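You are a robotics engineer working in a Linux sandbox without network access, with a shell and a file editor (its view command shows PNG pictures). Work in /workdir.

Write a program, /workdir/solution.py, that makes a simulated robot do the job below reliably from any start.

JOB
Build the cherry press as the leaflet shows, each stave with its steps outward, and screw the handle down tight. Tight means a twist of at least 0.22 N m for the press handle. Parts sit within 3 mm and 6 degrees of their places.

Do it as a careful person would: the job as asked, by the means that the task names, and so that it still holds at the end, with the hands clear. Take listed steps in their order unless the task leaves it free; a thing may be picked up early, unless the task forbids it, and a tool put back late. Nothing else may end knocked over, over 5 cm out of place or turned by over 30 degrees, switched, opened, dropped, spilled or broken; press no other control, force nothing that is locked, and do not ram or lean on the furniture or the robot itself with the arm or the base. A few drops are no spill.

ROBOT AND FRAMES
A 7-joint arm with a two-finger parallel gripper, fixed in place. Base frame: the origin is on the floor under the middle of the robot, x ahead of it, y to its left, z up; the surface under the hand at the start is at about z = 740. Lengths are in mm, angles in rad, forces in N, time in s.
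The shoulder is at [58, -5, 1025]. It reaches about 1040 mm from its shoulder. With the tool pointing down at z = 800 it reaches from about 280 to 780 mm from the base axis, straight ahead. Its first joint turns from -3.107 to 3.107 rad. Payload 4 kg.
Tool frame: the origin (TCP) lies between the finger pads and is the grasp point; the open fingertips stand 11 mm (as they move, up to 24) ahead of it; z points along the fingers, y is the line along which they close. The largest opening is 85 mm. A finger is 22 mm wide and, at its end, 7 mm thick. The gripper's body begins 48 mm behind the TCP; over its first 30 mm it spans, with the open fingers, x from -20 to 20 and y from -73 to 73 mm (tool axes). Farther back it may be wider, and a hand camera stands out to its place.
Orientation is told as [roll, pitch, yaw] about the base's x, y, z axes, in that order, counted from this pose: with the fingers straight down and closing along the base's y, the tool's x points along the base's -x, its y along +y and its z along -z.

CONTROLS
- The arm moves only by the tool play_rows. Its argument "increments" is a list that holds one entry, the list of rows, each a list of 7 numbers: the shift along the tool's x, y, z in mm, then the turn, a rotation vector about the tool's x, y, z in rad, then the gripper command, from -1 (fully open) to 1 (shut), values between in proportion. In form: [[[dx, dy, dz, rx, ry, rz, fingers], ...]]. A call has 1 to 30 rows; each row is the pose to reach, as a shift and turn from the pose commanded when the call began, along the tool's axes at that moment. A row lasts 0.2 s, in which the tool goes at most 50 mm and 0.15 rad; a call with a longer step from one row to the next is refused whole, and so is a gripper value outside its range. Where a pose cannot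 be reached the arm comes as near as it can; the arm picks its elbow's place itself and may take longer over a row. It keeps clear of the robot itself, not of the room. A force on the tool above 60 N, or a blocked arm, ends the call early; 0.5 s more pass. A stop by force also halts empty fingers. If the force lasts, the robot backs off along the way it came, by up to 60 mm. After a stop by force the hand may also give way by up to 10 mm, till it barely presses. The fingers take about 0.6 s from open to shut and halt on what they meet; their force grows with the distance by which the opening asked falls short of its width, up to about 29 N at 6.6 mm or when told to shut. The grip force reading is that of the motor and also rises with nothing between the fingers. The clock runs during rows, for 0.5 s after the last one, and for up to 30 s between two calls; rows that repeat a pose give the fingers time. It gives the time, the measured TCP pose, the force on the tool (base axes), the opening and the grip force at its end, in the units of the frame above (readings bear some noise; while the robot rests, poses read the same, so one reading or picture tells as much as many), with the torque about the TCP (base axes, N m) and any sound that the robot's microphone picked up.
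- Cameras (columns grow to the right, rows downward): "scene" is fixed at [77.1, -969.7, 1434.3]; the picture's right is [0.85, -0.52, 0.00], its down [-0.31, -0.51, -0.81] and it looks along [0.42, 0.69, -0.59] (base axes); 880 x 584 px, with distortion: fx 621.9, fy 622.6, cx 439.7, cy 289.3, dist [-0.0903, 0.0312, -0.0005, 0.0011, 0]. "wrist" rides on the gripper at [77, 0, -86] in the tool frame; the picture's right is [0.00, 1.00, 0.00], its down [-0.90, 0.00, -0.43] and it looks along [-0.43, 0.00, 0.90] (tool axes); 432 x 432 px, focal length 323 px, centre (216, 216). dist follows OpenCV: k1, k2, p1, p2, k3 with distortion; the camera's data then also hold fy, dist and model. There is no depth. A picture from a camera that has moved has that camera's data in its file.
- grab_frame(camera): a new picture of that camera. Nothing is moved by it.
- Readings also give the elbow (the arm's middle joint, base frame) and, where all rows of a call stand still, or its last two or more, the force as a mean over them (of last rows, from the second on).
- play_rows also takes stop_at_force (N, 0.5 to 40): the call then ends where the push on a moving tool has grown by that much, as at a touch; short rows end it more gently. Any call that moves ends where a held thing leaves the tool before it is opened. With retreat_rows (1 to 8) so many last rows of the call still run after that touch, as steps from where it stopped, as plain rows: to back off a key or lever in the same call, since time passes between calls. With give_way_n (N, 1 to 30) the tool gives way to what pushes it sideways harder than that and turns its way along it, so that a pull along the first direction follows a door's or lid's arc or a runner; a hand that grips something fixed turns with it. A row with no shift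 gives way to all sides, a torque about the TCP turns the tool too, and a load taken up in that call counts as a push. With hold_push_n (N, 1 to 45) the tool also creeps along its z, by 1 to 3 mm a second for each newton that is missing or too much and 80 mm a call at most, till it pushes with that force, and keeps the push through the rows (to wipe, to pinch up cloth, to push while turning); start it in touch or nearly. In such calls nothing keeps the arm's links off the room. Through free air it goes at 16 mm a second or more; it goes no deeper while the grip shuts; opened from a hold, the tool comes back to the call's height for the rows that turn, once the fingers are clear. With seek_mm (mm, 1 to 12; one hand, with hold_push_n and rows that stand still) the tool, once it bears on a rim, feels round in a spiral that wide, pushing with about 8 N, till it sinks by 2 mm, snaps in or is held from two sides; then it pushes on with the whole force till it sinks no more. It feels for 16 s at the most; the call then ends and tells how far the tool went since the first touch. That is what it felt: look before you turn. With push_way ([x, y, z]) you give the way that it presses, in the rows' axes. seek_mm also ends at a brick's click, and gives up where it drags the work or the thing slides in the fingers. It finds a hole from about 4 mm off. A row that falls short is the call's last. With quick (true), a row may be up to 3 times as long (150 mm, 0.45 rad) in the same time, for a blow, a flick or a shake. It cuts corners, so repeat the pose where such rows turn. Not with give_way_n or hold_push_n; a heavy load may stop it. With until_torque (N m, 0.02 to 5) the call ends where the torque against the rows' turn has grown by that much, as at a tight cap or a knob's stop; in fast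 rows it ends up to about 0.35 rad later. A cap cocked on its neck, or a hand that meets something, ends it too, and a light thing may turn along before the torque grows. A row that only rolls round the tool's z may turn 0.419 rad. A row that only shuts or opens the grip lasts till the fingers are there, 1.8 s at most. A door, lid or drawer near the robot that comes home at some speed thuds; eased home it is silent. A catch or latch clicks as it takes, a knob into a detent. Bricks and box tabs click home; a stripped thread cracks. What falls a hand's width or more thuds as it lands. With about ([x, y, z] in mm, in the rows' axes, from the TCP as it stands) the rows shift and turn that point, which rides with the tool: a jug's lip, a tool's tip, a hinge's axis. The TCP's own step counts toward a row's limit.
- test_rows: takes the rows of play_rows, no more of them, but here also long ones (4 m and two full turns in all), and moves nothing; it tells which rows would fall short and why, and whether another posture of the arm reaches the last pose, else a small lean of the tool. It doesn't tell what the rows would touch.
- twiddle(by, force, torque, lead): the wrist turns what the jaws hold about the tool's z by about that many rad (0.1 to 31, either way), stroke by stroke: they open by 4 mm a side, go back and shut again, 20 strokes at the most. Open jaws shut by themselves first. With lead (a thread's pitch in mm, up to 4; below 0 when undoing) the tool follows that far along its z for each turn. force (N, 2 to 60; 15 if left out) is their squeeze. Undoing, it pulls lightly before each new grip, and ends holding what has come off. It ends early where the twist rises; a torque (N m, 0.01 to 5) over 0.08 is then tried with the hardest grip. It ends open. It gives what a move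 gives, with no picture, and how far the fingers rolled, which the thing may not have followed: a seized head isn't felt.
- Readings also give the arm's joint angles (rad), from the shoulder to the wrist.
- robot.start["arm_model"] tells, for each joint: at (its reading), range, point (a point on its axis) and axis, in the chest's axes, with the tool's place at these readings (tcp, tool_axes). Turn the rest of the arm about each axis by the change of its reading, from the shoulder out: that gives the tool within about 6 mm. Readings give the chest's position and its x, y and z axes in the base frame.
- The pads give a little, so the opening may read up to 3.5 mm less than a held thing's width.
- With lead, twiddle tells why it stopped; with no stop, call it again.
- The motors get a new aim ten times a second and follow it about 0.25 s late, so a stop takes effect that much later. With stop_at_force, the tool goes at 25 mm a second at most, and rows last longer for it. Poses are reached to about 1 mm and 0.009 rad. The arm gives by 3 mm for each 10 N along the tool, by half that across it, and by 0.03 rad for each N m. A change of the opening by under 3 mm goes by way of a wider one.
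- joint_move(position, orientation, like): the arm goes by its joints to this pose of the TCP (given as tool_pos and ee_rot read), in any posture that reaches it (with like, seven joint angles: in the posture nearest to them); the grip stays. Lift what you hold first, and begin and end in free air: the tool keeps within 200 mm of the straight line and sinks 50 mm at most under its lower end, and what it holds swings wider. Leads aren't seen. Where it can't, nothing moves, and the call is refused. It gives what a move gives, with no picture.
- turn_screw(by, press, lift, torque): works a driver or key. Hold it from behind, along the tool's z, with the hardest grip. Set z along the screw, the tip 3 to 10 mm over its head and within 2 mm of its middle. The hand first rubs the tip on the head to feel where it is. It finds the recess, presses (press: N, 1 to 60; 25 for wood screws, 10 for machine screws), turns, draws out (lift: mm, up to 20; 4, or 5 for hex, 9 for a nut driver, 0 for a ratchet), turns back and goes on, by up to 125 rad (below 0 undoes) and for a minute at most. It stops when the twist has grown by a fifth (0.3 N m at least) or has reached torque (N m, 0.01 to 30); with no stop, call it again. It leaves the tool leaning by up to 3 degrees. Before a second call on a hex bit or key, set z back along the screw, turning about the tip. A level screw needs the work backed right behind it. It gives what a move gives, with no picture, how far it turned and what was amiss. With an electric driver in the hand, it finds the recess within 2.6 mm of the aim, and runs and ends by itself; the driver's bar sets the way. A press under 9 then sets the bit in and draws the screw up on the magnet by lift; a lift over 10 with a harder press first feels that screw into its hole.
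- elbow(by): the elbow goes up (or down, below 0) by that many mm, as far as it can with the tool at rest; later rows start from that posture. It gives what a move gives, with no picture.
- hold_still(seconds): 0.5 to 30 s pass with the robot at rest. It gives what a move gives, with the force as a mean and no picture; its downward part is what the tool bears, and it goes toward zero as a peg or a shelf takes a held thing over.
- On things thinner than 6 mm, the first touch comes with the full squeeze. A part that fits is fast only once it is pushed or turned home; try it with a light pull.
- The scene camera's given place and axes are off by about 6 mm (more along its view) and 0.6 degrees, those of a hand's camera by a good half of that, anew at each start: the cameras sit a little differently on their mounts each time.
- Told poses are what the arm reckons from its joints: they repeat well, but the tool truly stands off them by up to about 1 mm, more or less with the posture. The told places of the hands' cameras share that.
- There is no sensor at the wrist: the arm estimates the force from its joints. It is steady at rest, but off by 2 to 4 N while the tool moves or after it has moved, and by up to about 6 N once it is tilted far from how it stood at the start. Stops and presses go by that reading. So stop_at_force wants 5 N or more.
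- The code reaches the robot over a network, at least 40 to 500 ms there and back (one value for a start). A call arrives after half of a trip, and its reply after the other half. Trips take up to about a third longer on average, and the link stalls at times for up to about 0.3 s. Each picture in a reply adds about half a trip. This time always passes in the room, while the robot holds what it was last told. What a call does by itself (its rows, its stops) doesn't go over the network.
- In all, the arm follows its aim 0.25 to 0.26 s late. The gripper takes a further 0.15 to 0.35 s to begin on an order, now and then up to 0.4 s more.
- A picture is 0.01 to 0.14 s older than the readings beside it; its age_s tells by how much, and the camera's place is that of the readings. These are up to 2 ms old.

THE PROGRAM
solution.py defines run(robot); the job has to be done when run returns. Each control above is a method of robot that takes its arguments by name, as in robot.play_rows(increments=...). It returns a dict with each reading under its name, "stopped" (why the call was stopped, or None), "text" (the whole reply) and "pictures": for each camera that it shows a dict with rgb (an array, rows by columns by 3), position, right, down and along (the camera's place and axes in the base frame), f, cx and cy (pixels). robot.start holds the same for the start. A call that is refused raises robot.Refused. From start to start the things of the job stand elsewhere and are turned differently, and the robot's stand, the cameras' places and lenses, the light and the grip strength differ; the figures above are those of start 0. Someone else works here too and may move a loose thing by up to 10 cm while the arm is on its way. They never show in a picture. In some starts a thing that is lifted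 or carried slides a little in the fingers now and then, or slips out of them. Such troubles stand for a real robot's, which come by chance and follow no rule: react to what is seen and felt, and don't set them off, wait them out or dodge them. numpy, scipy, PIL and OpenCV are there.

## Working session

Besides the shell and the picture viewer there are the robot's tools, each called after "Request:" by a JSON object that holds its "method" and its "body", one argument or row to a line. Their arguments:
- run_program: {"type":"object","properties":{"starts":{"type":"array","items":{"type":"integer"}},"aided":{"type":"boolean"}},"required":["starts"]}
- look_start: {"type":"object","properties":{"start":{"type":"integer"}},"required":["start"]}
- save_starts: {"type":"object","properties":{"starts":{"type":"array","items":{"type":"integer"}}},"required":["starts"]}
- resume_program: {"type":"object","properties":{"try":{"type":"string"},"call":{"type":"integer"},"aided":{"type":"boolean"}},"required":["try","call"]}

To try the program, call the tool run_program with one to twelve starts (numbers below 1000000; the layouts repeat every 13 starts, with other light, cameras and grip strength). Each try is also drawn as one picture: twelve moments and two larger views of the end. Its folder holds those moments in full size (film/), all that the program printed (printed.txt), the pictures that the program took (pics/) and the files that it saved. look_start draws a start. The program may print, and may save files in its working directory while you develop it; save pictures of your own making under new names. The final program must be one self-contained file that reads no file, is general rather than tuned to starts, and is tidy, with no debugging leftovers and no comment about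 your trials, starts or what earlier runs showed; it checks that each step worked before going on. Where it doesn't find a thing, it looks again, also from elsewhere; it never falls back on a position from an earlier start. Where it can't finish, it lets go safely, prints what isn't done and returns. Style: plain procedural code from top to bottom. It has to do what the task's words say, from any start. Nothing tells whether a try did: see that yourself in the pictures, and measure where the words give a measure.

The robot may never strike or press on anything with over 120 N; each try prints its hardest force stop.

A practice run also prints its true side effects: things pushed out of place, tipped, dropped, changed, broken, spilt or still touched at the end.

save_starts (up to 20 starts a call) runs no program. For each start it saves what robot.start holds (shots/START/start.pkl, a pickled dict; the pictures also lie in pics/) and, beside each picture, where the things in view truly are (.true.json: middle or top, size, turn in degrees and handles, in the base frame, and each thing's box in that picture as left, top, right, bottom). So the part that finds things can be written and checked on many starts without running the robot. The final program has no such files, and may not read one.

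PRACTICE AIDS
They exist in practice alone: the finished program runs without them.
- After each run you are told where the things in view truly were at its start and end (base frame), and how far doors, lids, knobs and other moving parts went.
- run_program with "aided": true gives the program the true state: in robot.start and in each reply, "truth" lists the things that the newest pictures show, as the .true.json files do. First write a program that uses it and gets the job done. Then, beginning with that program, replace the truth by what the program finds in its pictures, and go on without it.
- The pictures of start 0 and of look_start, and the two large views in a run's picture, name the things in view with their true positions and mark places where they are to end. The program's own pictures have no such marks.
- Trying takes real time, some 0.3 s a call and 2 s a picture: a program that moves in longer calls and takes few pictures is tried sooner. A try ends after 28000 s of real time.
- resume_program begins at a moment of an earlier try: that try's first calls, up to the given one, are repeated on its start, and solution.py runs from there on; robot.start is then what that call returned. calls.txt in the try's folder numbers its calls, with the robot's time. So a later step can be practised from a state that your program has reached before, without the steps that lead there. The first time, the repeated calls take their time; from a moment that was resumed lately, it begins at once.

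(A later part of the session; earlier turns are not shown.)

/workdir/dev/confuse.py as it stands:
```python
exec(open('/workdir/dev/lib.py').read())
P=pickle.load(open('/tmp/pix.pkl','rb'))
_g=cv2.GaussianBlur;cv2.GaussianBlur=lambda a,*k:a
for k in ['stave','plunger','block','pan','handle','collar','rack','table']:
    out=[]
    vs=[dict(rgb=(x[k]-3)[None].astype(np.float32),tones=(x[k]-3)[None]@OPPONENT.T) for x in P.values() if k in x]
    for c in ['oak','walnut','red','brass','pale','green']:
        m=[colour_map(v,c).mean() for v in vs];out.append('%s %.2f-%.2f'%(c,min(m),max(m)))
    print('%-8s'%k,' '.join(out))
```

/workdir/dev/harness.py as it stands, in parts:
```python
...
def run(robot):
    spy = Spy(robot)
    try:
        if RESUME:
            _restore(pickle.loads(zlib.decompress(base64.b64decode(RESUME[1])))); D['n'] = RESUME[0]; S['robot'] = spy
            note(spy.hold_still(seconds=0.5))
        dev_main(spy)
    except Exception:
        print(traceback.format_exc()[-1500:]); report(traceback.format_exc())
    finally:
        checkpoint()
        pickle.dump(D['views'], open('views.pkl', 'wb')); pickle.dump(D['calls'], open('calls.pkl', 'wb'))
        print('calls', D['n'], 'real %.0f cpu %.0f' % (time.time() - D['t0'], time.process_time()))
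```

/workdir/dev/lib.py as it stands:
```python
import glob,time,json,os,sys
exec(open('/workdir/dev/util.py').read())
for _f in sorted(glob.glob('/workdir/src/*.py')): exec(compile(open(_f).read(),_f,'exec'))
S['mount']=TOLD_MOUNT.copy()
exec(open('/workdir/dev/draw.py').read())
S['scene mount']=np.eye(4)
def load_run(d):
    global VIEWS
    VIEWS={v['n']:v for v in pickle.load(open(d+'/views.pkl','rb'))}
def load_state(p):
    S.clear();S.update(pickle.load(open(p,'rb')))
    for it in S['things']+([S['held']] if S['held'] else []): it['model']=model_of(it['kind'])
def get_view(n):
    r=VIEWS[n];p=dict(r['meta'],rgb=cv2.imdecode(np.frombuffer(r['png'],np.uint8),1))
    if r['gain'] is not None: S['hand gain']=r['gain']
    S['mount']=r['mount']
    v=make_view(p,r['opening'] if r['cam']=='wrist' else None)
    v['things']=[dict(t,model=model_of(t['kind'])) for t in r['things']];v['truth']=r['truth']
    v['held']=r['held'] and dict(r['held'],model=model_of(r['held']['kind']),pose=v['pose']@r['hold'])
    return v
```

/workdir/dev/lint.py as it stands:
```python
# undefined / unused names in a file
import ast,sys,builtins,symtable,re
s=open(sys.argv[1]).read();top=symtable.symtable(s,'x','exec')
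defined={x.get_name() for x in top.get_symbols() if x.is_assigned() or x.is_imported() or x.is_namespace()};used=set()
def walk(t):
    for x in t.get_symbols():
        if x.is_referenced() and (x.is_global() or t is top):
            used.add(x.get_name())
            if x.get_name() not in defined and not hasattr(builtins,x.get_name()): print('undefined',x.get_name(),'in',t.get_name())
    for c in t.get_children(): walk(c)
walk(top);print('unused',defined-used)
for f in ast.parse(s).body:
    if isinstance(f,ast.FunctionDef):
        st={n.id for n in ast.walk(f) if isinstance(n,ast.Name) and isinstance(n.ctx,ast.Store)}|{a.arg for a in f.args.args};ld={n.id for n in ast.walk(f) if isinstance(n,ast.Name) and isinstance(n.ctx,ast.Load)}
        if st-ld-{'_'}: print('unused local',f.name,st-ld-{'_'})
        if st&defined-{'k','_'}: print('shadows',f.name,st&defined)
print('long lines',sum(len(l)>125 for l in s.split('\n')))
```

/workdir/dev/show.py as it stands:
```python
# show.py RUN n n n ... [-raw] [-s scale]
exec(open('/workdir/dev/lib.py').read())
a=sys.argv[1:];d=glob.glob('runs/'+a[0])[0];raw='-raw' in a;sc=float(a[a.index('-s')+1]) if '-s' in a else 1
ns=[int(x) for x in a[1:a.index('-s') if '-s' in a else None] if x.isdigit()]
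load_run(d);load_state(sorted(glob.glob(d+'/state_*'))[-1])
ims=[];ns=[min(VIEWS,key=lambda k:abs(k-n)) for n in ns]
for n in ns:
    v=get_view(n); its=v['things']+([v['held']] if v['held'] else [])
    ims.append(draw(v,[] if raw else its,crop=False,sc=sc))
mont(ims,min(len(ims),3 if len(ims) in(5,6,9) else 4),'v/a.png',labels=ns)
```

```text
truly, at the start (base frame, mm): cherry press pan middle [561.0, 281.0, 844.0], turned -138.0 degrees; oak stave middle [366.0, 107.0, 749.0], turned 29.0 degrees; oak stave middle [530.0, 443.0, 747.0], turned 152.0 degrees; oak stave middle [297.0, 267.0, 749.0], turned -91.0 degrees; oak stave middle [146.0, 322.0, 749.0], turned 102.0 degrees; oak stave middle [451.0, 534.0, 747.0], turned -138.0 degrees; oak stave middle [169.0, 517.0, 749.0], turned 45.0 degrees; oak stave middle [575.0, 438.0, 747.0], turned -38.0 degrees; oak stave middle [217.0, 238.0, 749.0], turned 49.0 degrees; wide hoop middle [541.0, 13.0, 748.0], turned -45.0 degrees; narrow hoop middle [707.0, 123.0, 748.0], turned 62.0 degrees; pressing plunger middle [880.0, -20.0, 790.0], turned -166.0 degrees; spacer block middle [407.0, 206.0, 748.0], turned -49.0 degrees; spacer block middle [242.0, 390.0, 748.0], turned -48.0 degrees; thrust collar middle [410.0, 109.0, 746.0], turned 12.0 degrees; press handle middle [805.0, -85.0, 756.0], turned 130.0 degrees
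truly, at the end (base frame, mm): cherry press pan middle [561.0, 281.0, 844.0], turned -138.0 degrees; oak stave middle [533.0, 313.0, 845.0], turned 42.0 degrees; oak stave middle [568.0, 214.0, 844.0], turned 177.0 degrees; oak stave middle [612.0, 309.0, 844.0], turned -48.0 degrees; oak stave middle [514.0, 274.0, 844.0], turned 87.0 degrees; oak stave middle [573.0, 328.0, 844.0], turned -4.0 degrees; oak stave middle [608.0, 229.0, 845.0], turned -138.0 degrees; oak stave middle [627.0, 268.0, 844.0], turned -93.0 degrees; oak stave middle [528.0, 234.0, 845.0], turned 132.0 degrees; wide hoop middle [571.0, 271.0, 830.0], turned -138.0 degrees; narrow hoop middle [570.0, 270.0, 875.0], turned 42.0 degrees; pressing plunger middle [570.0, 271.0, 840.0], turned -130.0 degrees; spacer block middle [571.0, 271.0, 914.0], turned -48.0 degrees; spacer block middle [571.0, 271.0, 898.0], turned -138.0 degrees; thrust collar middle [570.0, 272.0, 928.0], turned 16.0 degrees; press handle middle [570.0, 271.0, 950.0], turned 125.0 degrees
The press is built and its handle is tight.
calls 1443 real 2504 cpu 219

start 112: the program ran to its end; ended at 2477 s after 1293 calls; force stops 0; side effects: cp ram is still touched; picture: runs/016_start112/film.png
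truly, at the start (base frame, mm): cherry press pan middle [535.0, 380.0, 844.0], turned -34.0 degrees; oak stave middle [196.0, 370.0, 749.0], turned 104.0 degrees; oak stave middle [271.0, 286.0, 749.0], turned 66.0 degrees; oak stave middle [431.0, 250.0, 749.0], turned 97.0 degrees; oak stave middle [476.0, 200.0, 749.0], turned -65.0 degrees; oak stave middle [217.0, 487.0, 749.0], turned 49.0 degrees; oak stave middle [433.0, 709.0, 749.0], turned 169.0 degrees; oak stave middle [345.0, 256.0, 749.0], turned 150.0 degrees; oak stave middle [163.0, 627.0, 749.0], turned 95.0 degrees; wide hoop middle [781.0, -33.0, 748.0], turned 30.0 degrees; narrow hoop middle [725.0, 239.0, 748.0], turned -41.0 degrees; pressing plunger middle [962.0, 73.0, 790.0], turned 43.0 degrees; spacer block middle [318.0, 334.0, 748.0], turned 104.0 degrees; spacer block middle [135.0, 444.0, 748.0], turned 76.0 degrees; thrust collar middle [572.0, 121.0, 746.0], turned 32.0 degrees; press handle middle [546.0, 180.0, 756.0], turned 46.0 degrees
truly, at the end (base frame, mm): cherry press pan middle [535.0, 380.0, 844.0], turned -34.0 degrees; oak stave middle [532.0, 448.0, 845.0], turned 11.0 degrees; oak stave middle [589.0, 360.0, 845.0], turned -125.0 degrees; oak stave middle [487.0, 382.0, 844.0], turned 101.0 degrees; oak stave middle [575.0, 439.0, 845.0], turned -35.0 degrees; oak stave middle [496.0, 425.0, 845.0], turned 55.0 degrees; oak stave middle [553.0, 336.0, 845.0], turned -170.0 degrees; oak stave middle [598.0, 402.0, 845.0], turned -80.0 degrees; oak stave middle [510.0, 345.0, 845.0], turned 146.0 degrees; wide hoop middle [541.0, 392.0, 830.0], turned -35.0 degrees; narrow hoop middle [542.0, 393.0, 875.0], turned -34.0 degrees; pressing plunger middle [542.0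, 392.0, 1022.0], turned 128.0 degrees; spacer block middle [318.0, 334.0, 748.0], turned 104.0 degrees; spacer block middle [135.0, 444.0, 748.0], turned 76.0 degrees; thrust collar middle [572.0, 121.0, 746.0], turned 32.0 degrees; press handle middle [546.0, 180.0, 756.0], turned 46.0 degrees
.py", line 2255, in run
    dev_main(spy)
    ~~~~~~~~^^^^^
  File "solution.py", line 2263, in dev_main
    if not RESUME: return _run(robot)
                          ~~~~^^^^^^^
  File "solution.py", line 2185, in run
    build_press()
    ~~~~~~~~~~~^^
  File "solution.py", line 2175, in build_press
    if not steps_left() or not build_in(steps_left()[0]):
                               ~~~~~~~~^^^^^^^^^^^^^^^^^
  File "solution.py", line 2159, in build_in
    advance(item)
    ~~~~~~~^^^^^^
  File "solution.py", line 2123, in advance
    target, leave = deliver(plan["goals"]) if pick(item, plan["grasp"]) else (None, None)
                    ~~~~~~~^^^^^^^^^^^^^^^
  File "solution.py", line 1991, in deliver
    pose = hover_over(target)
  File "solution.py", line 1951, in hover_over
    view = (not close or outside is T or glide(T, 0.45)) and check_hold()
                                                             ~~~~~~~~~~^^
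  File "solution.py", line 1864, in check_hold
    item, view, hold = S["held"], snapshot(), squared_up(S["in hand"])
                                  ~~~~~~~~^^
  File "solution.py", line 632, in snapshot
    view = make_view(S["robot"].grab_frame(camera="wrist")["pictures"]["wrist"], S["opening"])
                     ~~~~~~~~~~~~~~~~~~~~~^^^^^^^^^^^^^^^^
  File "solution.py", line 2221, in g
    if time.time() - D['t0'] > CAP: raise TimeoutError('dev cap')
                                    ^^^^^^^^^^^^^^^^^^^^^^^^^^^^^
TimeoutError: dev cap

calls 1293 real 3001 cpu 273

start 113: the program ran to its end; ended at 2647 s after 1351 calls; force stops 0; side effects: cp ram is still touched; picture: runs/016_start113/film.png
truly, at the start (base frame, mm): cherry press pan middle [379.0, 450.0, 844.0], turned -45.0 degrees; oak stave middle [-7.0, 567.0, 749.0], turned 27.0 degrees; oak stave middle [270.0, 509.0, 749.0], turned 128.0 degrees; oak stave middle [155.0, 556.0, 749.0], turned 61.0 degrees; oak stave middle [265.0, 817.0, 749.0], turned 3.0 degrees; oak stave middle [82.0, 452.0, 749.0], turned 10.0 degrees; oak stave middle [494.0, 617.0, 749.0], turned 31.0 degrees; oak stave middle [416.0, 762.0, 749.0], turned -109.0 degrees; oak stave middle [176.0, 491.0, 749.0], turned -131.0 degrees; wide hoop middle [434.0, 196.0, 748.0], turned 13.0 degrees; narrow hoop middle [592.0, 368.0, 748.0], turned 47.0 degrees; pressing plunger middle [734.0, 232.0, 790.0], turned -29.0 degrees; spacer block middle [266.0, 327.0, 748.0], turned 158.0 degrees; spacer block middle [17.0, 700.0, 748.0], turned 58.0 degrees; thrust collar middle [193.0, 396.0, 746.0], turned -113.0 degrees; press handle middle [666.0, 99.0, 756.0], turned -47.0 degrees
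truly, at the end (base frame, mm): cherry press pan middle [379.0, 450.0, 844.0], turned -45.0 degrees; oak stave middle [389.0, 403.0, 844.0], turned -180.0 degrees; oak stave middle [389.0, 516.0, 845.0], turned 0.0 degrees; oak stave middle [349.0, 500.0, 845.0], turned 45.0 degrees; oak stave middle [349.0, 419.0, 845.0], turned 135.0 degrees; oak stave middle [429.0, 419.0, 845.0], turned -135.0 degrees; oak stave middle [430.0, 499.0, 845.0], turned -45.0 degrees; oak stave middle [446.0, 460.0, 845.0], turned -90.0 degrees; oak stave middle [332.0, 459.0, 844.0], turned 90.0 degrees; wide hoop middle [389.0, 460.0, 830.0], turned -45.0 degrees; narrow hoop middle [389.0, 459.0, 875.0], turned 135.0 degrees; pressing plunger middle [389.0, 459.0, 869.0], turned -67.0 degrees; spacer block middle [266.0, 327.0, 748.0], turned 158.0 degrees; spacer block middle [17.0, 700.0, 748.0], turned 58.0 degrees; thrust collar middle [193.0, 396.0, 746.0], turned -113.0 degrees; press handle middle [666.0, 99.0, 756.0], turned -47.0 degrees
(most recent call last):
  File "solution.py", line 2255, in run
    dev_main(spy)
    ~~~~~~~~^^^^^
  File "solution.py", line 2263, in dev_main
    if not RESUME: return _run(robot)
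                          ~~~~^^^^^^^
  File "solution.py", line 2185, in run
    build_press()
    ~~~~~~~~~~~^^
  File "solution.py", line 2175, in build_press
    if not steps_left() or not build_in(steps_left()[0]):
                               ~~~~~~~~^^^^^^^^^^^^^^^^^
  File "solution.py", line 2159, in build_in
    advance(item)
    ~~~~~~~^^^^^^
  File "solution.py", line 2123, in advance
    target, leave = deliver(plan["goals"]) if pick(item, plan["grasp"]) else (None, None)
                    ~~~~~~~^^^^^^^^^^^^^^^
  File "solution.py", line 1996, in deliver
    if let_down(shift(*offsets.pop(0)) @ pose, target["drop"]):
       ~~~~~~~~^^^^^^^^^^^^^^^^^^^^^^^^^^^^^^^^^^^^^^^^^^^^^^^
  File "solution.py", line 1969, in let_down
    creep(corners + [(shift(z=height) @ T, 2.5)], 9)
    ~~~~~^^^^^^^^^^^^^^^^^^^^^^^^^^^^^^^^^^^^^^^^^^^
  File "solution.py", line 1834, in creep
    return play(poses[1:], stop_at_force=force)
  File "solution.py", line 592, in play
    reply = note(S["robot"].play_rows(increments=[rows], **options))
                 ~~~~~~~~~~~~~~~~~~~~^^^^^^^^^^^^^^^^^^^^^^^^^^^^^^
  File "solution.py", line 2221, in g
    if time.time() - D['t0'] > CAP: raise TimeoutError('dev cap')
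                                    ^^^^^^^^^^^^^^^^^^^^^^^^^^^^^
TimeoutError: dev cap

calls 1345 real 3008 cpu 299

start 114: the program ran to its end; ended at 2829 s after 1565 calls; force stops 0; side effects: cp handle is still touched; picture: runs/016_start114/film.png
truly, at the start (base frame, mm): cherry press pan middle [628.0, -110.0, 844.0], turned -49.0 degrees; oak stave middle [932.0, 115.0, 749.0], turned 36.0 degrees; oak stave middle [902.0, -88.0, 749.0], turned 125.0 degrees; oak stave middle [741.0, -224.0, 749.0], turned 133.0 degrees; oak stave middle [942.0, 197.0, 749.0], turned 25.0 degrees; oak stave middle [566.0, 181.0, 749.0], turned -139.0 degrees; oak stave middle [510.0, 130.0, 749.0], turned 15.0 degrees; oak stave middle [639.0, 136.0, 749.0], turned 135.0 degrees; oak stave middle [435.0, -8.0, 749.0], turned 81.0 degrees; wide hoop middle [316.0, -209.0, 748.0], turned 51.0 degrees; narrow hoop middle [503.0, -315.0, 748.0], turned -68.0 degrees; pressing plunger middle [412.0, -479.0, 790.0], turned 147.0 degrees; spacer block middle [589.0, 60.0, 748.0], turned 23.0 degrees; spacer block middle [703.0, 233.0, 748.0], turned 11.0 degrees; thrust collar middle [776.0, 277.0, 746.0], turned -145.0 degrees; press handle middle [158.0, -418.0, 756.0], turned -11.0 degrees
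truly, at the end (base frame, mm): cherry press pan middle [628.0, -110.0, 844.0], turned -49.0 degrees; oak stave middle [642.0, -43.0, 844.0], turned -4.0 degrees; oak stave middle [681.0, -64.0, 845.0], turned -49.0 degrees; oak stave middle [676.0, -144.0, 845.0], turned -139.0 degrees; oak stave middle [601.0, -58.0, 844.0], turned 42.0 degrees; oak stave middle [695.0, -105.0, 845.0], turned -94.0 degrees; oak stave middle [581.0, -98.0, 844.0], turned 87.0 degrees; oak stave middle [596.0, -139.0, 845.0], turned 131.0 degrees; wide hoop middle [637.0, -100.0, 830.0], turned 131.0 degrees; narrow hoop middle [638.0, -100.0, 875.0], turned -49.0 degrees; pressing plunger middle [639.0, -101.0, 840.0], turned -149.0 degrees; spacer block middle [639.0, -102.0, 898.0], turned -48.0 degrees; spacer block middle [639.0, -101.0, 914.0], turned 41.0 degrees; thrust collar middle [638.0, -101.0, 928.0], turned 166.0 degrees; press handle middle [158.0, -418.0, 802.0], turned -11.0 degrees
The stave slipped out of the fingers.
The stave slipped out of the fingers.
The stave slipped out of the fingers.
The stave slipped out of the fingers.
The stave slipped out of the fingers.
The plunger slipped out of the fingers.
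The plunger slipped out of the fingers.
Traceback (most recent call last):
  File "solution.py", line 2255, in run
    dev_main(spy)
    ~~~~~~~~^^^^^
  File "solution.py", line 2263, in dev_main
    if not RESUME: return _run(robot)
                          ~~~~^^^^^^^
  File "solution.py", line 2185, in run
    build_press()
    ~~~~~~~~~~~^^
  File "solution.py", line 2175, in build_press
    if not steps_left() or not build_in(steps_left()[0]):
                               ~~~~~~~~^^^^^^^^^^^^^^^^^
  File "solution.py", line 2159, in build_in
    advance(item)
    ~~~~~~~^^^^^^
  File "solution.py", line 2123, in advance
    target, leave = deliver(plan["goals"]) if pick(item, plan["grasp"]) else (None, None)
                                              ~~~~^^^^^^^^^^^^^^^^^^^^^
  File "solution.py", line 1899, in pick
    return check_hold() is not None
           ~~~~~~~~~~^^
  File "solution.py", line 1864, in check_hold
    item, view, hold = S["held"], snapshot(), squared_up(S["in hand"])
                                  ~~~~~~~~^^
  File "solution.py", line 632, in snapshot
    view = make_view(S["robot"].grab_frame(camera="wrist")["pictures"]["wrist"], S["opening"])
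                     ~~~~~~~~~~~~~~~~~~~~~^^^^^^^^^^^^^^^^
  File "solution.py", line 2221, in g
    if time.time() - D['t0'] > CAP: raise TimeoutError('dev cap')
                                    ^^^^^^^^^^^^^^^^^^^^^^^^^^^^^
TimeoutError: dev cap

calls 1556 real 3000 cpu 283

start 115: the program ran to its end; ended at 2466 s after 1272 calls; force stops 0; side effects: cp ram is still touched; picture: runs/016_start115/film.png
truly, at the start (base frame, mm): cherry press pan middle [486.0, 265.0, 844.0], turned -44.0 degrees; oak stave middle [555.0, 431.0, 749.0], turned -100.0 degrees; oak stave middle [443.0, 409.0, 749.0], turned 113.0 degrees; oak stave middle [160.0, 455.0, 749.0], turned -148.0 degrees; oak stave middle [153.0, 545.0, 754.0], turned -5.0 degrees; oak stave middle [510.0, 501.0, 757.0], turned -84.0 degrees; oak stave middle [487.0, 667.0, 749.0], turned 79.0 degrees; oak stave middle [345.0, 306.0, 749.0], turned 135.0 degrees; oak stave middle [620.0, 387.0, 749.0], turned -87.0 degrees; wide hoop middle [596.0, 73.0, 748.0], turned -50.0 degrees; narrow hoop middle [731.0, 167.0, 748.0], turned 135.0 degrees; pressing plunger middle [827.0, -43.0, 790.0], turned -140.0 degrees; spacer block middle [206.0, 323.0, 748.0], turned 138.0 degrees; spacer block middle [102.0, 413.0, 748.0], turned -78.0 degrees; thrust collar middle [415.0, 104.0, 746.0], turned 79.0 degrees; press handle middle [722.0, -137.0, 756.0], turned 122.0 degrees
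truly, at the end (base frame, mm): cherry press pan middle [486.0, 265.0, 844.0], turned -44.0 degrees; oak stave middle [456.0, 235.0, 845.0], turned 136.0 degrees; oak stave middle [438.0, 275.0, 844.0], turned 91.0 degrees; oak stave middle [496.0, 218.0, 845.0], turned -179.0 degrees; oak stave middle [535.0, 317.0, 845.0], turned -44.0 degrees; oak stave middle [536.0, 235.0, 845.0], turned -134.0 degrees; oak stave middle [494.0, 332.0, 845.0], turned 1.0 degrees; oak stave middle [454.0, 315.0, 845.0], turned 46.0 degrees; oak stave middle [552.0, 276.0, 845.0], turned -90.0 degrees; wide hoop middle [496.0, 275.0, 830.0], turned -44.0 degrees; narrow hoop middle [494.0, 276.0, 875.0], turned 136.0 degrees; pressing plunger middle [495.0, 277.0, 1022.0], turned 125.0 degrees; spacer block middle [206.0, 323.0, 748.0], turned 138.0 degrees; spacer block middle [102.0, 413.0, 748.0], turned -78.0 degrees; thrust collar middle [415.0, 104.0, 746.0], turned 79.0 degrees; press handle middle [722.0, -137.0, 756.0], turned 122.0 degrees
The plunger slipped out of the fingers.
The plunger slipped out of the fingers.
y", line 2175, in build_press
    if not steps_left() or not build_in(steps_left()[0]):
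                               ~~~~~~~~^^^^^^^^^^^^^^^^^
  File "solution.py", line 2159, in build_in
    advance(item)
    ~~~~~~~^^^^^^
  File "solution.py", line 2123, in advance
    target, leave = deliver(plan["goals"]) if pick(item, plan["grasp"]) else (None, None)
                    ~~~~~~~^^^^^^^^^^^^^^^
  File "solution.py", line 1991, in deliver
    pose = hover_over(target)
  File "solution.py", line 1948, in hover_over
    if outside is None or not travel(outside):
                              ~~~~~~^^^^^^^^^
  File "solution.py", line 837, in travel
    return all(go_leg(a, b) for a, b in zip(corners, corners[1:])) and (entry is T or glide(T, 0.45))
           ~~~^^^^^^^^^^^^^^^^^^^^^^^^^^^^^^^^^^^^^^^^^^^^^^^^^^^^
  File "solution.py", line 837, in <genexpr>
    return all(go_leg(a, b) for a, b in zip(corners, corners[1:])) and (entry is T or glide(T, 0.45))
               ~~~~~~^^^^^^
  File "solution.py", line 812, in go_leg
    return play(paced([S["aim"]] + [pose_for(q)[0] for q in chain([a, b])[1:]], 0.8))
  File "solution.py", line 592, in play
    reply = note(S["robot"].play_rows(increments=[rows], **options))
                 ~~~~~~~~~~~~~~~~~~~~^^^^^^^^^^^^^^^^^^^^^^^^^^^^^^
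  File "solution.py", line 2221, in g
    if time.time() - D['t0'] > CAP: raise TimeoutError('dev cap')
                                    ^^^^^^^^^^^^^^^^^^^^^^^^^^^^^
TimeoutError: dev cap

calls 1269 real 3000 cpu 262
```

```bash
cd /workdir
sed -i "s/print(traceback.format_exc()\[-1500:\])/print(traceback.format_exc()[-60:])/" dev/harness.py
for s in 104 107 113; do echo == $s; grep -A16 -m1 "plan plunger.*pan stem" runs/016_start$s/log.txt | grep -v checkpoint | cut -c1-150; done
```

```text
== 104
699 plan plunger e0.85 at[ 599. -399.  790.] d[-1.   1.6  0. ] tilt 0/0 (pan stem 0.123)
702 pregrasp 0.899 0.963 [-0.1  0.2  0. ]
706 hold 0.792 [ 0.6  0.3 -0.4] [ 0.1 -0.2  0.3] 37.6
710 hold 0.766 [-0.2  0.2  0.2] [ 0.   0.3 -0.6] 37.6
710 fixture 0.797 [ 0.5 -0.1  0.2] [-0.  -0.   0.1]
713   ! play_rows stopped in row 7: the force on the tool changed by as much as was asked; the commanded pose now lies on the row's line, as far along
713 down -4 [-0.4  0.1  8.2] [-1.2, 0.0, 1.8] [0.03, 0.0, 0.02]
714 hold 0.72 [ 0.3  0.1 -1.3] [-0.1 -0.3  1.7] 37.6
714 high 9.34
717 hold 0.766 [-0.1  0.2  1.2] [0.1 0.6 0.8] 37.6
717 fixture 0.793 [0.2 0.1 0.2] [-0.1 -0.   0. ]
720   ! play_rows stopped in row 7: the force on the tool changed by as much as was asked; the commanded pose now lies on the row's line, as far along
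720 down -4 [0.7 0.2 8. ] [-1.1, -0.2, 0.0] [0.03, -0.05, -0.04]
721 hold 0.708 [ 0.1  0.1 -1.2] [-0.1 -0.5 -0.5] 37.6
721 high 9.42
725 hold 0.714 [0.  0.2 0.7] [0.  0.2 0.3] 37.6
725 fixture 0.75 [-1.4  0.7 -0.2] [ 0.   0.1 -0. ]
== 107
622 plan plunger e0.86 at[848.  18. 790.] d[ 0.9 -0.5 -0. ] tilt 0/0 (pan stem 4.63)
628 pregrasp 0.857 0.966 [0.2 0.1 0. ]
632 hold 0.797 [-0.2  0.  -0.1] [ 0.4 -0.2 -1. ] 36.4
636 hold 0.769 [ 0.1  0.1 -0. ] [-0.4  0.1  1.1] 36.4
636 fixture 0.917 [-0.2 -0.1  0.1] [ 0.  -0.1  0.1]
639 down -4 [ 0.2 -0.  -0.1] [0.1, -1.5, 5.2] [0.04, -0.14, -0.2]
640 hold 0.698 [ 0.1  0.2 -0.5] [-0.3 -0.3  0.8] 36.4
644 left plunger e0.71 at[531. 247. 841.] d[0.3 0.3 0.7] tilt 0/0 [ 0.5 -0.3  0.7] [-0.1  0.3 -0.6] True
650 plan block e0.87 at[145. 429. 748.] d[ 0.7 -0.6 -0. ] tilt 0/0 (pan width 0.24)
654 pregrasp 0.869 0.827 [-0.5 -0.3 -0. ]
658 hold 0.853 [-0.1  0.1  0.9] [ 0.1  0.  -0. ] 36
662 hold 0.796 [0.1 0.1 0.1] [ 0.  -0.1  0. ] 36
662 fixture 0.874 [-0.1  0.2 -0.1] [-0.1 -0.1 -0.1]
664 down -4 [ 0.5  0.1 -0.8] [-1.1, -0.2, 5.5] [-0.03, -0.18, -0.1]
665 hold 0.836 [ 0.1  0.1 -0.2] [ 0.1 -0.1 -0. ] 36
669 left block e0.87 at[532. 248. 897.] d[-0.3  0.7 -1. ] tilt 0/0 [ 0.7  0.2 -1. ] [-0.1 -0.   0.1] True
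== 113
824 plan plunger e0.82 at[734. 231. 790.] d[-0.  -1.  -0.1] tilt 0/0 (pan stem 0.308)
829 pregrasp 0.809 0.964 [ 0.2  0.3 -0. ]
833 hold 0.724 [-0.1 -0.1 -0.4] [ 0.  -0.5  0. ] 37.2
837 hold 0.719 [-0.3 -0.2  0.4] [-0.   0.4  0.3] 37.2
837 fixture 0.876 [ 0.4  0.1 -0. ] [-0.1 -0.  -0.2]
840   ! play_rows stopped in row 8: the force on the tool changed by as much as was asked; the commanded pose now lies on the row's line, as far along
840 down -4 [0.3 0.2 7.6] [-0.2, -1.6, 1.4] [0.0, -0.17, 0.18]
841 hold 0.701 [ 0.1 -0.2 -0.8] [-0.  -0.2  0.5] 37.2
841 high 8.7
844 hold 0.707 [-0.2 -0.2  0.8] [ 0.   0.1 -0.9] 37.2
844 fixture 0.873 [-0.2  0.1 -0. ] [-0.1 -0.1 -0.1]
847   ! play_rows stopped in row 6: the force on the tool changed by as much as was asked; the commanded pose now lies on the row's line, as far along
847 down -4 [-0.  -0.2  7.7] [-1.5, -1.7, -0.2] [0.01, -0.22, 0.14]
848 hold 0.694 [ 0.1 -0.2 -0.7] [ 0.1 -0.2  1.5] 37.2
848 high 8.36
851 hold 0.736 [-0.2 -0.2  0.7] [0.  0.1 2.3] 37.2
851 fixture 0.868 [-0.1 -0.1  0.2] [-0.1 -0.1  0.1]
```

```bash
cd /workdir && cat > dev/sum.py <<'EOF'
# one-line-per-event digest of run logs
import sys,glob,re
for d in [x for a in sys.argv[1:] for x in sorted(glob.glob('/workdir/runs/'+a),key=lambda p:int(p.split('start')[1]))]:
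    L=open(d+'/log.txt').read().split('\n');out=[]
    for l in L:
        w=l.split()
        if len(w)<2: continue
        if w[1]=='plan':
            m=re.search(r'\((\w+) (\w+) ([\d.e-]+)\)$',l);out.append(w[0]+':'+w[2][:2]+('>'+{'None':'T','rack':'R','pan':'P'}[m[1]] if m else '>none'))
        elif w[1]=='left': out[-1]+='+' if w[-1]=='True' else '?'
        elif w[1] in('slid','bad','stock','redo','no','aside','relocate','high'): out.append('['+' '.join(w[1:3])+']')
        elif w[1]=='push': out.append('[push%s]'%(' None' if w[2]=='None' else ''))
        elif w[1]=='recover': out.append('[rec %s]'%('None' if w[-1]=='None' else re.search(r' e([\d.]+) ',l)[1]))
        elif 'held thing left' in l: out.append('[DROP%s]'%w[0])
    s=' '.join(out);s=re.sub(r'\d+:st>R \d+:st>P\+','ok',s);s=re.sub(r'\d+:(\w\w)>P\+',r'\1+',s)
    s=re.sub(r'(\[high [\d.]+\]) (\[high [\d.]+\] ?){2,}',r'\1** ',s)
    print(d.split('/')[-1][4:],'L%d'%(int(d.split('start')[1])%13),s[:700])
EOF
python3 dev/sum.py "016_*" | sed -E 's/(pl>P \[high [0-9.]+\]\*\*).*/\1/'; grep -A70 -m1 "plan handle" runs/016_start107/log.txt | grep -v checkpoint | cut -c1-140
```

```text
start104 L0 ok 102:st>R [slid 0.593] [slid 0.607] st+ 152:st>T ok 234:st>T 245:st>R [slid 0.53] 266:st>P st+ ok 361:st>T ok ok 501:st>T ok wi+ 619:na>T na+ 674:pl>T 699:pl>P [high 9.34]**
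start105 L1 43:st>T 70:st>R [DROP78] [rec 0.93] ok 144:st>R [slid 0.574] [slid 0.697] st+ ok 257:st>R 277:st>P [slid 0.457]+ 310:st>R 332:st>P [aside] st+ ok 450:st>none [push] 466:st>T [DROP474] [rec 0.93] 488:st>T [DROP496] [rec 0.93] 510:st>T 535:st>R 557:st>R 580:st>P [slid 0.112] [aside] [DROP598] 608:st>none [push] 621:st>R ok 693:st>R [slid 0.217] st+ wi+ na+ 812:pl>P [high 7.59]**
start106 L2 43:st>R [slid 0.698] [high 10.7] 73:st>P st+ 117:st>R 137:st>P [DROP148] [rec 0.91] 160:st>none [push] 174:st>T [DROP185] [rec 0.92] 197:st>R [slid 0.456] st+ 250:st>R [slid 0.426] [DROP273] [rec 0.82] 288:st>T 313:st>R 336:st>P [high 10.1] [high 9.54]+ 389:st>T ok 467:st>T ok 553:st>T ok ok 689:st>none [push] 703:st>none [push] 717:st>T ok wi+ na+ 860:pl>P 872:pl>P [high 9.04]**
start107 L3 48:st>T st+ 108:st>T ok ok ok ok ok 398:st>none [push] 411:st>T ok 489:st>none [push] ok wi+ na+ pl+ bl+ bl+ co+ 726:ha>T 752:ha>P
start108 L4 ok 104:st>T 129:st>P [aside] st+ 188:st>T 213:st>R [high 9.88] st+ 279:st>T ok 357:st>T ok 434:st>R 457:st>P [aside] 483:st>P [aside] 509:st>P [aside] 533:st>P [aside] st+ 582:st>R 595:st>R [high 12.3] [slid 0.578] [high 12.9] [slid 0.606] [slid 0.664] st+ ok wi+ 772:na>P [high 4.61]+ 819:pl>P pl+ bl+ bl+ co+ 931:ha>P
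start109 L5 ok ok 152:st>T ok 230:st>R 250:st>P [DROP263] [rec 0.88] ok 331:st>R [high 12.2]** [aside] [DROP391] [no entry] [rec 0.81] 402:st>T ok 481:st>R [slid 0.472] st+ ok 587:st>T 611:st>R 632:st>P [slid 0.397] [slid 0.414] [slid 0.345] [slid 0.438] [slid 0.516] [slid 0.367] [slid 0.447] [slid 0.404] [slid 0.387]+ 682:wi>P [slid 0.676] [high 16.5] [slid 0.48]+ na+ 758:pl>P [high 10.1]**
start110 L6 45:st>T ok 124:st>T ok 204:st>T ok 285:st>T 309:st>R 331:st>P [slid 0.623]+ ok ok ok 529:st>T ok 612:wi>P [high 5.12]+ na+ 684:pl>P [high 9.6]**
start111 L7 ok ok ok ok ok ok 354:st>none [push] 367:st>T ok 443:st>T ok 526:wi>P [slid 0.444] [high 13.5] [aside] [slid 0.236] 567:wi>P [slid 0.375] [high 14.2] [aside] [slid 0.228] 608:wi>P [slid 0.452] [high 27.7] [aside] [slid 0.347] 649:wi>P [slid 0] [high 17.9] [aside] [slid 0.244] 690:wi>P [slid 0.449] [high 26.4] [aside] [slid 0.356] 731:wi>P [slid 0.249] [high 15.3] [aside] [slid 0.243] 772:wi>P [slid 0] [high 15.4] [aside] [slid 0.248] 813:wi>P [slid 0] [high 22.5] [aside] [slid 0.242] 854:wi>P [slid 0] [high 45.3] [aside] [slid 0.179] wi+ 925:na>T [bad grip] 939:na>P [bad grip] 953:na>P [bad grip] 968:na>P [bad grip] 983:na>P [bad grip] 998:na>P [bad grip] 1013:na>P [bad grip] 1028:na>P [bad 
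start112 L8 ok 95:st>T ok 172:st>R ok ok 284:st>T ok ok ok ok wi+ 570:na>T [aside] 595:na>T [aside] 619:na>T [aside] 643:na>T na+ 700:pl>T 730:pl>P [high 10]**
start113 L9 47:st>T ok ok 165:st>T ok 244:st>T ok ok ok 432:st>none [push] 445:st>none [push] 458:st>none [push] 471:st>T 484:st>T [DROP491] [bad grip] 498:st>T 511:st>T 537:st>R [relocate rack] st+ 609:st>T 621:st>T 633:st>T 645:st>T 671:st>R [relocate rack] st+ 737:wi>T wi+ na+ 824:pl>P [high 8.7]**
start114 L10 43:st>T 67:st>R [DROP87] [rec 0.83] 100:st>T ok ok 230:st>T 256:st>R [DROP271] [rec 0.87] 283:st>none [push] 296:st>none [push] 309:st>T ok 392:st>T 418:st>R [DROP429] [no entry] [rec 0.93] 441:st>R [DROP448] [rec 0.92] ok 514:st>T ok ok 650:st>none [push] 664:st>none [push] 679:st>none [push] 693:st>none [push] 706:st>none [push] 719:st>T 745:st>R [slid 0.406] 770:st>P [DROP782] [rec 0.89] ok 846:st>none [push] 859:st>R [slid 0.131] [slid 0.2] [high 30.3] [slid 0.138] [aside] [slid 0.186] [high 9.03] [slid 0.286] [slid 0.377] 911:st>R [slid 0.599] 936:st>R [slid 0.645] [slid 0.694] st+ wi+ na+ 1059:pl>P [DROP1068] [rec 0.82] 1081:pl>P [high 8.79]**
start115 L11 48:st>T ok 134:st>T ok 209:st>R 229:st>P [slid 0.473] [slid 0.511]+ 259:st>T ok ok ok ok 494:st>none [push] 507:st>T ok wi+ na+ 655:pl>P [high 8.58]**
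726 plan handle e0.78 at[ 813. -188.  756.] d[ 0.6  0.  -0.5] tilt 1/0 (None askew 2.81)
731 pregrasp 0.77 0.744 [-0.6  0.5  0. ]
735 hold 0.581 [-0.   0.2  0.7] [ 0.9  0.2 -0.4] 28.4
738 hold 0.589 [ 0.  -0.1 -0.1] [-0.2 -0.1  0. ] 28.4
740 hold 0.589 [ 0.  -0.1  0.2] [0.1 0.3 0.1] 28.4
742 down -4 [ 0.7  0.1 -1.2] [-0.3, 0.5, 2.6] [-0.22, -0.12, -0.29]
743 hold 0.587 [ 0.5 -0.1 -1.1] [-0.3 -0.3  0.1] 28.4
752 plan handle e0.84 at[716. -76. 756.] d[-0.1 -0.5  0.1] tilt 0/0 (pan hub 0.137)
756 pregrasp 0.808 0.706 [0.  1.1 0. ]
760 hold 0.72 [ 0.8  0.1 -0.5] [ 0.3 -0.3 -0. ] 30.8
764 hold 0.672 [-0.7 -0.   0.9] [ 0.7 -0.1 -0.1] 30.8
764 fixture 0.907 [-0.  -0.5 -0.1] [-0.   0.1  0. ]
766 down -1.5 [-0.7  0.5  0.4] [-1.5, 2.9, 1.0] [-0.48, -0.13, -0.19]
767 hold 0.647 [ 0.5 -0.2 -0.2] [ 0.5 -0.4  0.3] 30.8
769 turn True [  0.2  -0.  235.8] [-2.3, 0.3, 1.2] 0.25 30.8
774 handle handle e0.74 at[531. 248. 959.] d[0.6 0.3 0.2] tilt 1/0 [  0.8   0.8 203.1] 0
777 turn True [  0.1   0.6 235.2] [0.3, 2.0, -0.3] 0.01 30.8
782 handle handle e0.76 at[530. 249. 959.] d[-0.1  0.5  1. ] tilt 1/0 [ -0.3   0.8 202.9] 0
785 turn True [  0.2   0.3 235.2] [-0.6, 1.5, -0.6] 0 30.8
790 handle handle e0.76 at[530. 249. 958.] d[-0.1  0.5  0.4] tilt 0/0 [ -0.1   1.1 202.3] 0
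793 turn True [ -0.1   0.7 234.8] [-0.3, 0.8, 0.2] 0.025 30.8
798 handle handle e0.74 at[530. 248. 958.] d[-0.4  0.5  0.7] tilt 0/0 [ -0.5   0.8 201.6] 0
801 turn True [  0.1   0.5 234.1] [1.1, 0.8, 0.0] 0.08 30.8
806 handle handle e0.75 at[530. 249. 957.] d[0.  0.6 0.7] tilt 0/0 [  0.1   1.2 200.6] 0
809 turn True [  0.2   0.4 233.1] [0.8, 1.6, -0.8] 0.025 30.8
814 handle handle e0.74 at[530. 248. 955.] d[-0.2  0.4  0.4] tilt 0/0 [ -0.4   0.8 199.4] 0
817 turn True [  0.3   0.2 231.9] [0.5, 1.2, -0.9] -0.06 30.8
822 handle handle e0.74 at[530. 249. 955.] d[-0.1  0.5  0.5] tilt 0/0 [  0.    1.1 198.5] 0
825 turn True [  0.1   0.4 230.9] [1.0, 0.4, -0.2] -0.055 30.8
830 handle handle e0.72 at[530. 248. 954.] d[-0.4  0.3  1.1] tilt 1/0 [ -0.7   0.7 198. ] 180
833 turn True [  0.2   0.4 231.2] [0.5, 0.2, 0.6] 0.09 30.8
838 handle handle e0.75 at[530. 249. 953.] d[-0.1  0.6  0. ] tilt 0/0 [  0.    1.2 196.9] 0
842 turn True [  0.3   0.1 229.1] [-0.8, 1.7, -1.1] 0.015 30.8
847 handle handle e0.73 at[530. 248. 952.] d[-0.2  0.2  0.4] tilt 0/0 [ -0.5   0.6 196.4] 0
851 turn True [  0.1   0.7 229.4] [1.2, 1.9, -1.0] -0.09 30.8
856 handle handle e0.75 at[530. 248. 951.] d[-0.2  0.4  0.5] tilt 1/0 [ -0.    1.  195.4] 0
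860 turn True [  0.6  -0.5 228.1] [0.8, -0.8, -1.7] 0.015 30.4
865 handle handle e0.74 at[530. 248. 950.] d[0.1 0.1 0. ] tilt 0/0 [ -0.1   0.5 194. ] 9.08
868   ! play_rows stopped in row 10: the torque grew by the amount asked; the commanded pose is now the measured one 
868 turn False [  0.3  -0.3 227.3] [-0.4, 1.6, -1.6] -0.08 28.8
869 twist 0.47 28.8
870 twist 0.5 29.2
871 twist 0.52 29.6
872 twist 0.49 29.6
873 twist 0.45 30
874 twist 0.44 30.4
875 twist 0.45 30.4
876 twist 0.3 30.8
877 twist 0.42 30.8
878 twist 0.76 30.8
883 handle handle e0.68 at[531. 248. 950.] d[ 0.6  0.4 -0.1] tilt 1/0 [  0.3   0.8 193.9] 39.4
891 check stave e0.70 at[572. 288. 844.] d[ 1.   0.2 -1.1] tilt 1/0 109 [ 1.   0.1 -0.6] True
891 check stave e0.72 at[490. 208. 844.] d[ 0.5 -0.3 -1.3] tilt 0/0 85.2 [-0.1  0.4 -0.7] True
891 check stave e0.81 at[572. 207. 844.] d[ 0.6  0.2 -0.1] tilt 0/0 142 [ 0.4 -0.2 -0.6] True
891 check stave e0.80 at[490. 288. 844.] d[-0.7  0.  -1.3] tilt 1/0 68.9 [-0.1  0.1 -0.8] True
891 check stave e0.82 at[588. 248. 844.] d[ 0.1  0.2 -0.2] tilt 0/0 118 [ 0.3  0.4 -0.7] True
891 check stave e0.75 at[531. 190. 844.] d[ 0.3  0.2 -0.4] tilt 0/0 115 [ 0.4 -0.5 -0.9] True
891 check stave e0.79 at[531. 304. 844.] d[0.1 0.5 0.1] tilt 0/0 64.6 [ 0.4 -0.2 -0.3] True
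891 check wide hoop e0.79 at[531. 248. 830.] d[ 0.2 -0.2  0.2] tilt 0/0 423 [0.4 0.1 0.2] True
891 check narrow hoop e0.90 at[532. 247. 875.] d[ 0.8  0.  -0.3] tilt 0/0 598 [ 1.  -0.7 -0.3] True
891 check block e0.73 at[532. 247. 897.] d[ 1.   0.2 -0.6] tilt 0/0 145 [ 1.2 -0.5 -0.5] True
891 check block e0.77 at[531. 248. 913.] d[ 0.4  0.1 -0.7] tilt 0/0 246 [ 0.7  0.4 -0.7] True
891 check collar e0.84 at[531. 248. 928.] d[ 0.4  0.  -0.4] tilt 1/0 87.8 [ 0.6  0.3 -0.3] True
891 check handle e0.77 at[531. 248. 949.] d[ 0.8 -0.3 -1.2] tilt 0/0 390 [-0.5 -0.8 -1.1] True
```

```bash
cd /workdir && cat > dev/lg.sh <<'EOF'
#!/bin/bash
# lg.sh RUN from to
awk -v a=$2 -v b=$3 '$1>=a && $1<=b && $2!="=="' /workdir/runs/$1/log.txt | sed -E 's/; the commanded.*//; s/the force on the tool changed by as much as was asked/force/; s/ +/ /g' | cut -c1-${W:-150}
EOF
chmod +x dev/lg.sh; dev/lg.sh 016_start111 526 585; dev/lg.sh 016_start111 925 960; python3 dev/show.py 016_start111 533 537 539 543 574 578 939 942
```

```text
526 plan wide hoop e0.75 at[542. 13. 748.] d[ 0.6 0.3 -0. ] tilt 0/0 (pan lug 2.46)
530 pregrasp 0.798 0.287 [ 0.2 -0. -0. ]
534 hold 0.814 [ 0.4 -0.3 0.1] [ 0.1 -0.9 0. ] 6.8
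538 hold 0.821 [-0.1 -0.3 0.1] [-0. -0.3 0. ] 6.8
538 fixture 0.73 [-0.3 0.1 -0.3] [-0. 0. -0.]
540 hold 0.837 [-0.1 -0.3 0. ] [ 0. 0.4 -0. ] 6.8
540 fixture 0.649 [-0.3 -0.2 0.2] [ 0. -0.1 0. ]
542 down 37 [-0.2 -0. 36.9] [-0.4, -0.9, -0.3] [-0.16, -0.09, 0.21]
543 hold 0.775 [-0.4 -0.2 0.2] [0. 0.7 0. ] 6.8
544 down 0.5 [ 0. -0.4 0.2] [0.1, -0.4, -1.3] [-0.04, 0.04, 0.31]
545 slid 0.444 10.8 19
545 hold 0.6 [-13.5 -0. 2.6] [ 0. 12.9 -0. ] 6.8
545 high 13.5
546 aside
550 slid 0.236 -462 -32.3
550 hold 0.821 [13.7 -0.2 -2.7] [ -0.1 -13.2 -0. ] 6.8
553 hold 0.862 [ 0. -0.3 0.1] [-0.1 -0.2 -0.1] 6.8
555 hold 0.818 [-0. -0.2 -0. ] [-0. 0. -0.] 6.8
557 down -4 [0.1 0.1 0.5] [-0.9, -5.1, 7.4] [0.18, -0.31, 0.1]
558 hold 0.806 [-0.1 -0.2 -0.1] [-0.1 0.5 -0. ] 6.8
567 plan wide hoop e0.84 at[240. 646. 748.] d[ 0.2 0.8 -0.1] tilt 0/0 (pan lug 2.28)
571 pregrasp 0.753 0.355 [ 0. -0.1 -0. ]
575 hold 0.862 [ 0.2 -0.2 0.3] [-0.2 -0.6 -0. ] 6.8
579 hold 0.822 [ 0.2 -0.2 -0. ] [-0.1 -0.7 -0. ] 6.8
579 fixture 0.741 [-0.5 0.1 -0.4] [ 0. -0. 0.]
581 hold 0.829 [-0.1 -0.2 0. ] [-0.1 0.4 -0. ] 6.8
581 fixture 0.689 [-0.4 0.1 -0.1] [ 0. -0.1 -0.1]
583 down 37 [-0.6 -0.1 36.5] [0.1, -1.5, -1.1] [0.08, -0.01, 0.22]
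584 hold 0.848 [-0.5 -0.1 0.3] [ 0.1 0.8 -0. ] 6.8
585 down 0.5 [-0.3 -0.3 0.2] [0.1, -1.2, -1.4] [-0.02, 0.09, 0.17]
925 again narrow hoop e0.56 at[708. 124. 752.] d[0.5 0.7 3.8] tilt 4/0 narrow hoop e0.77 at[707. 123. 748.] d[ 0. 0.4 -0.1] tilt 0/0
925 plan narrow hoop e0.77 at[707. 123. 748.] d[ 0. 0.4 -0.1] tilt 0/0 (None lug 6.31)
929 pregrasp 0.801 0.339 [ 0.1 -0.3 -0. ]
931 bad grip 0 6.8
939 plan narrow hoop e0.76 at[707. 123. 748.] d[ 0. 0.3 -0. ] tilt 0/0 (pan lug 4.42)
943 pregrasp 0.818 0.394 [-0.2 -0. -0. ]
945 bad grip 0 6.8
953 plan narrow hoop e0.75 at[707. 123. 748.] d[-0. 0.2 -0.1] tilt 0/0 (pan lug 4.26)
958 pregrasp 0.814 0.386 [-0.1 0.1 0. ]
960 bad grip 0 6.8
```

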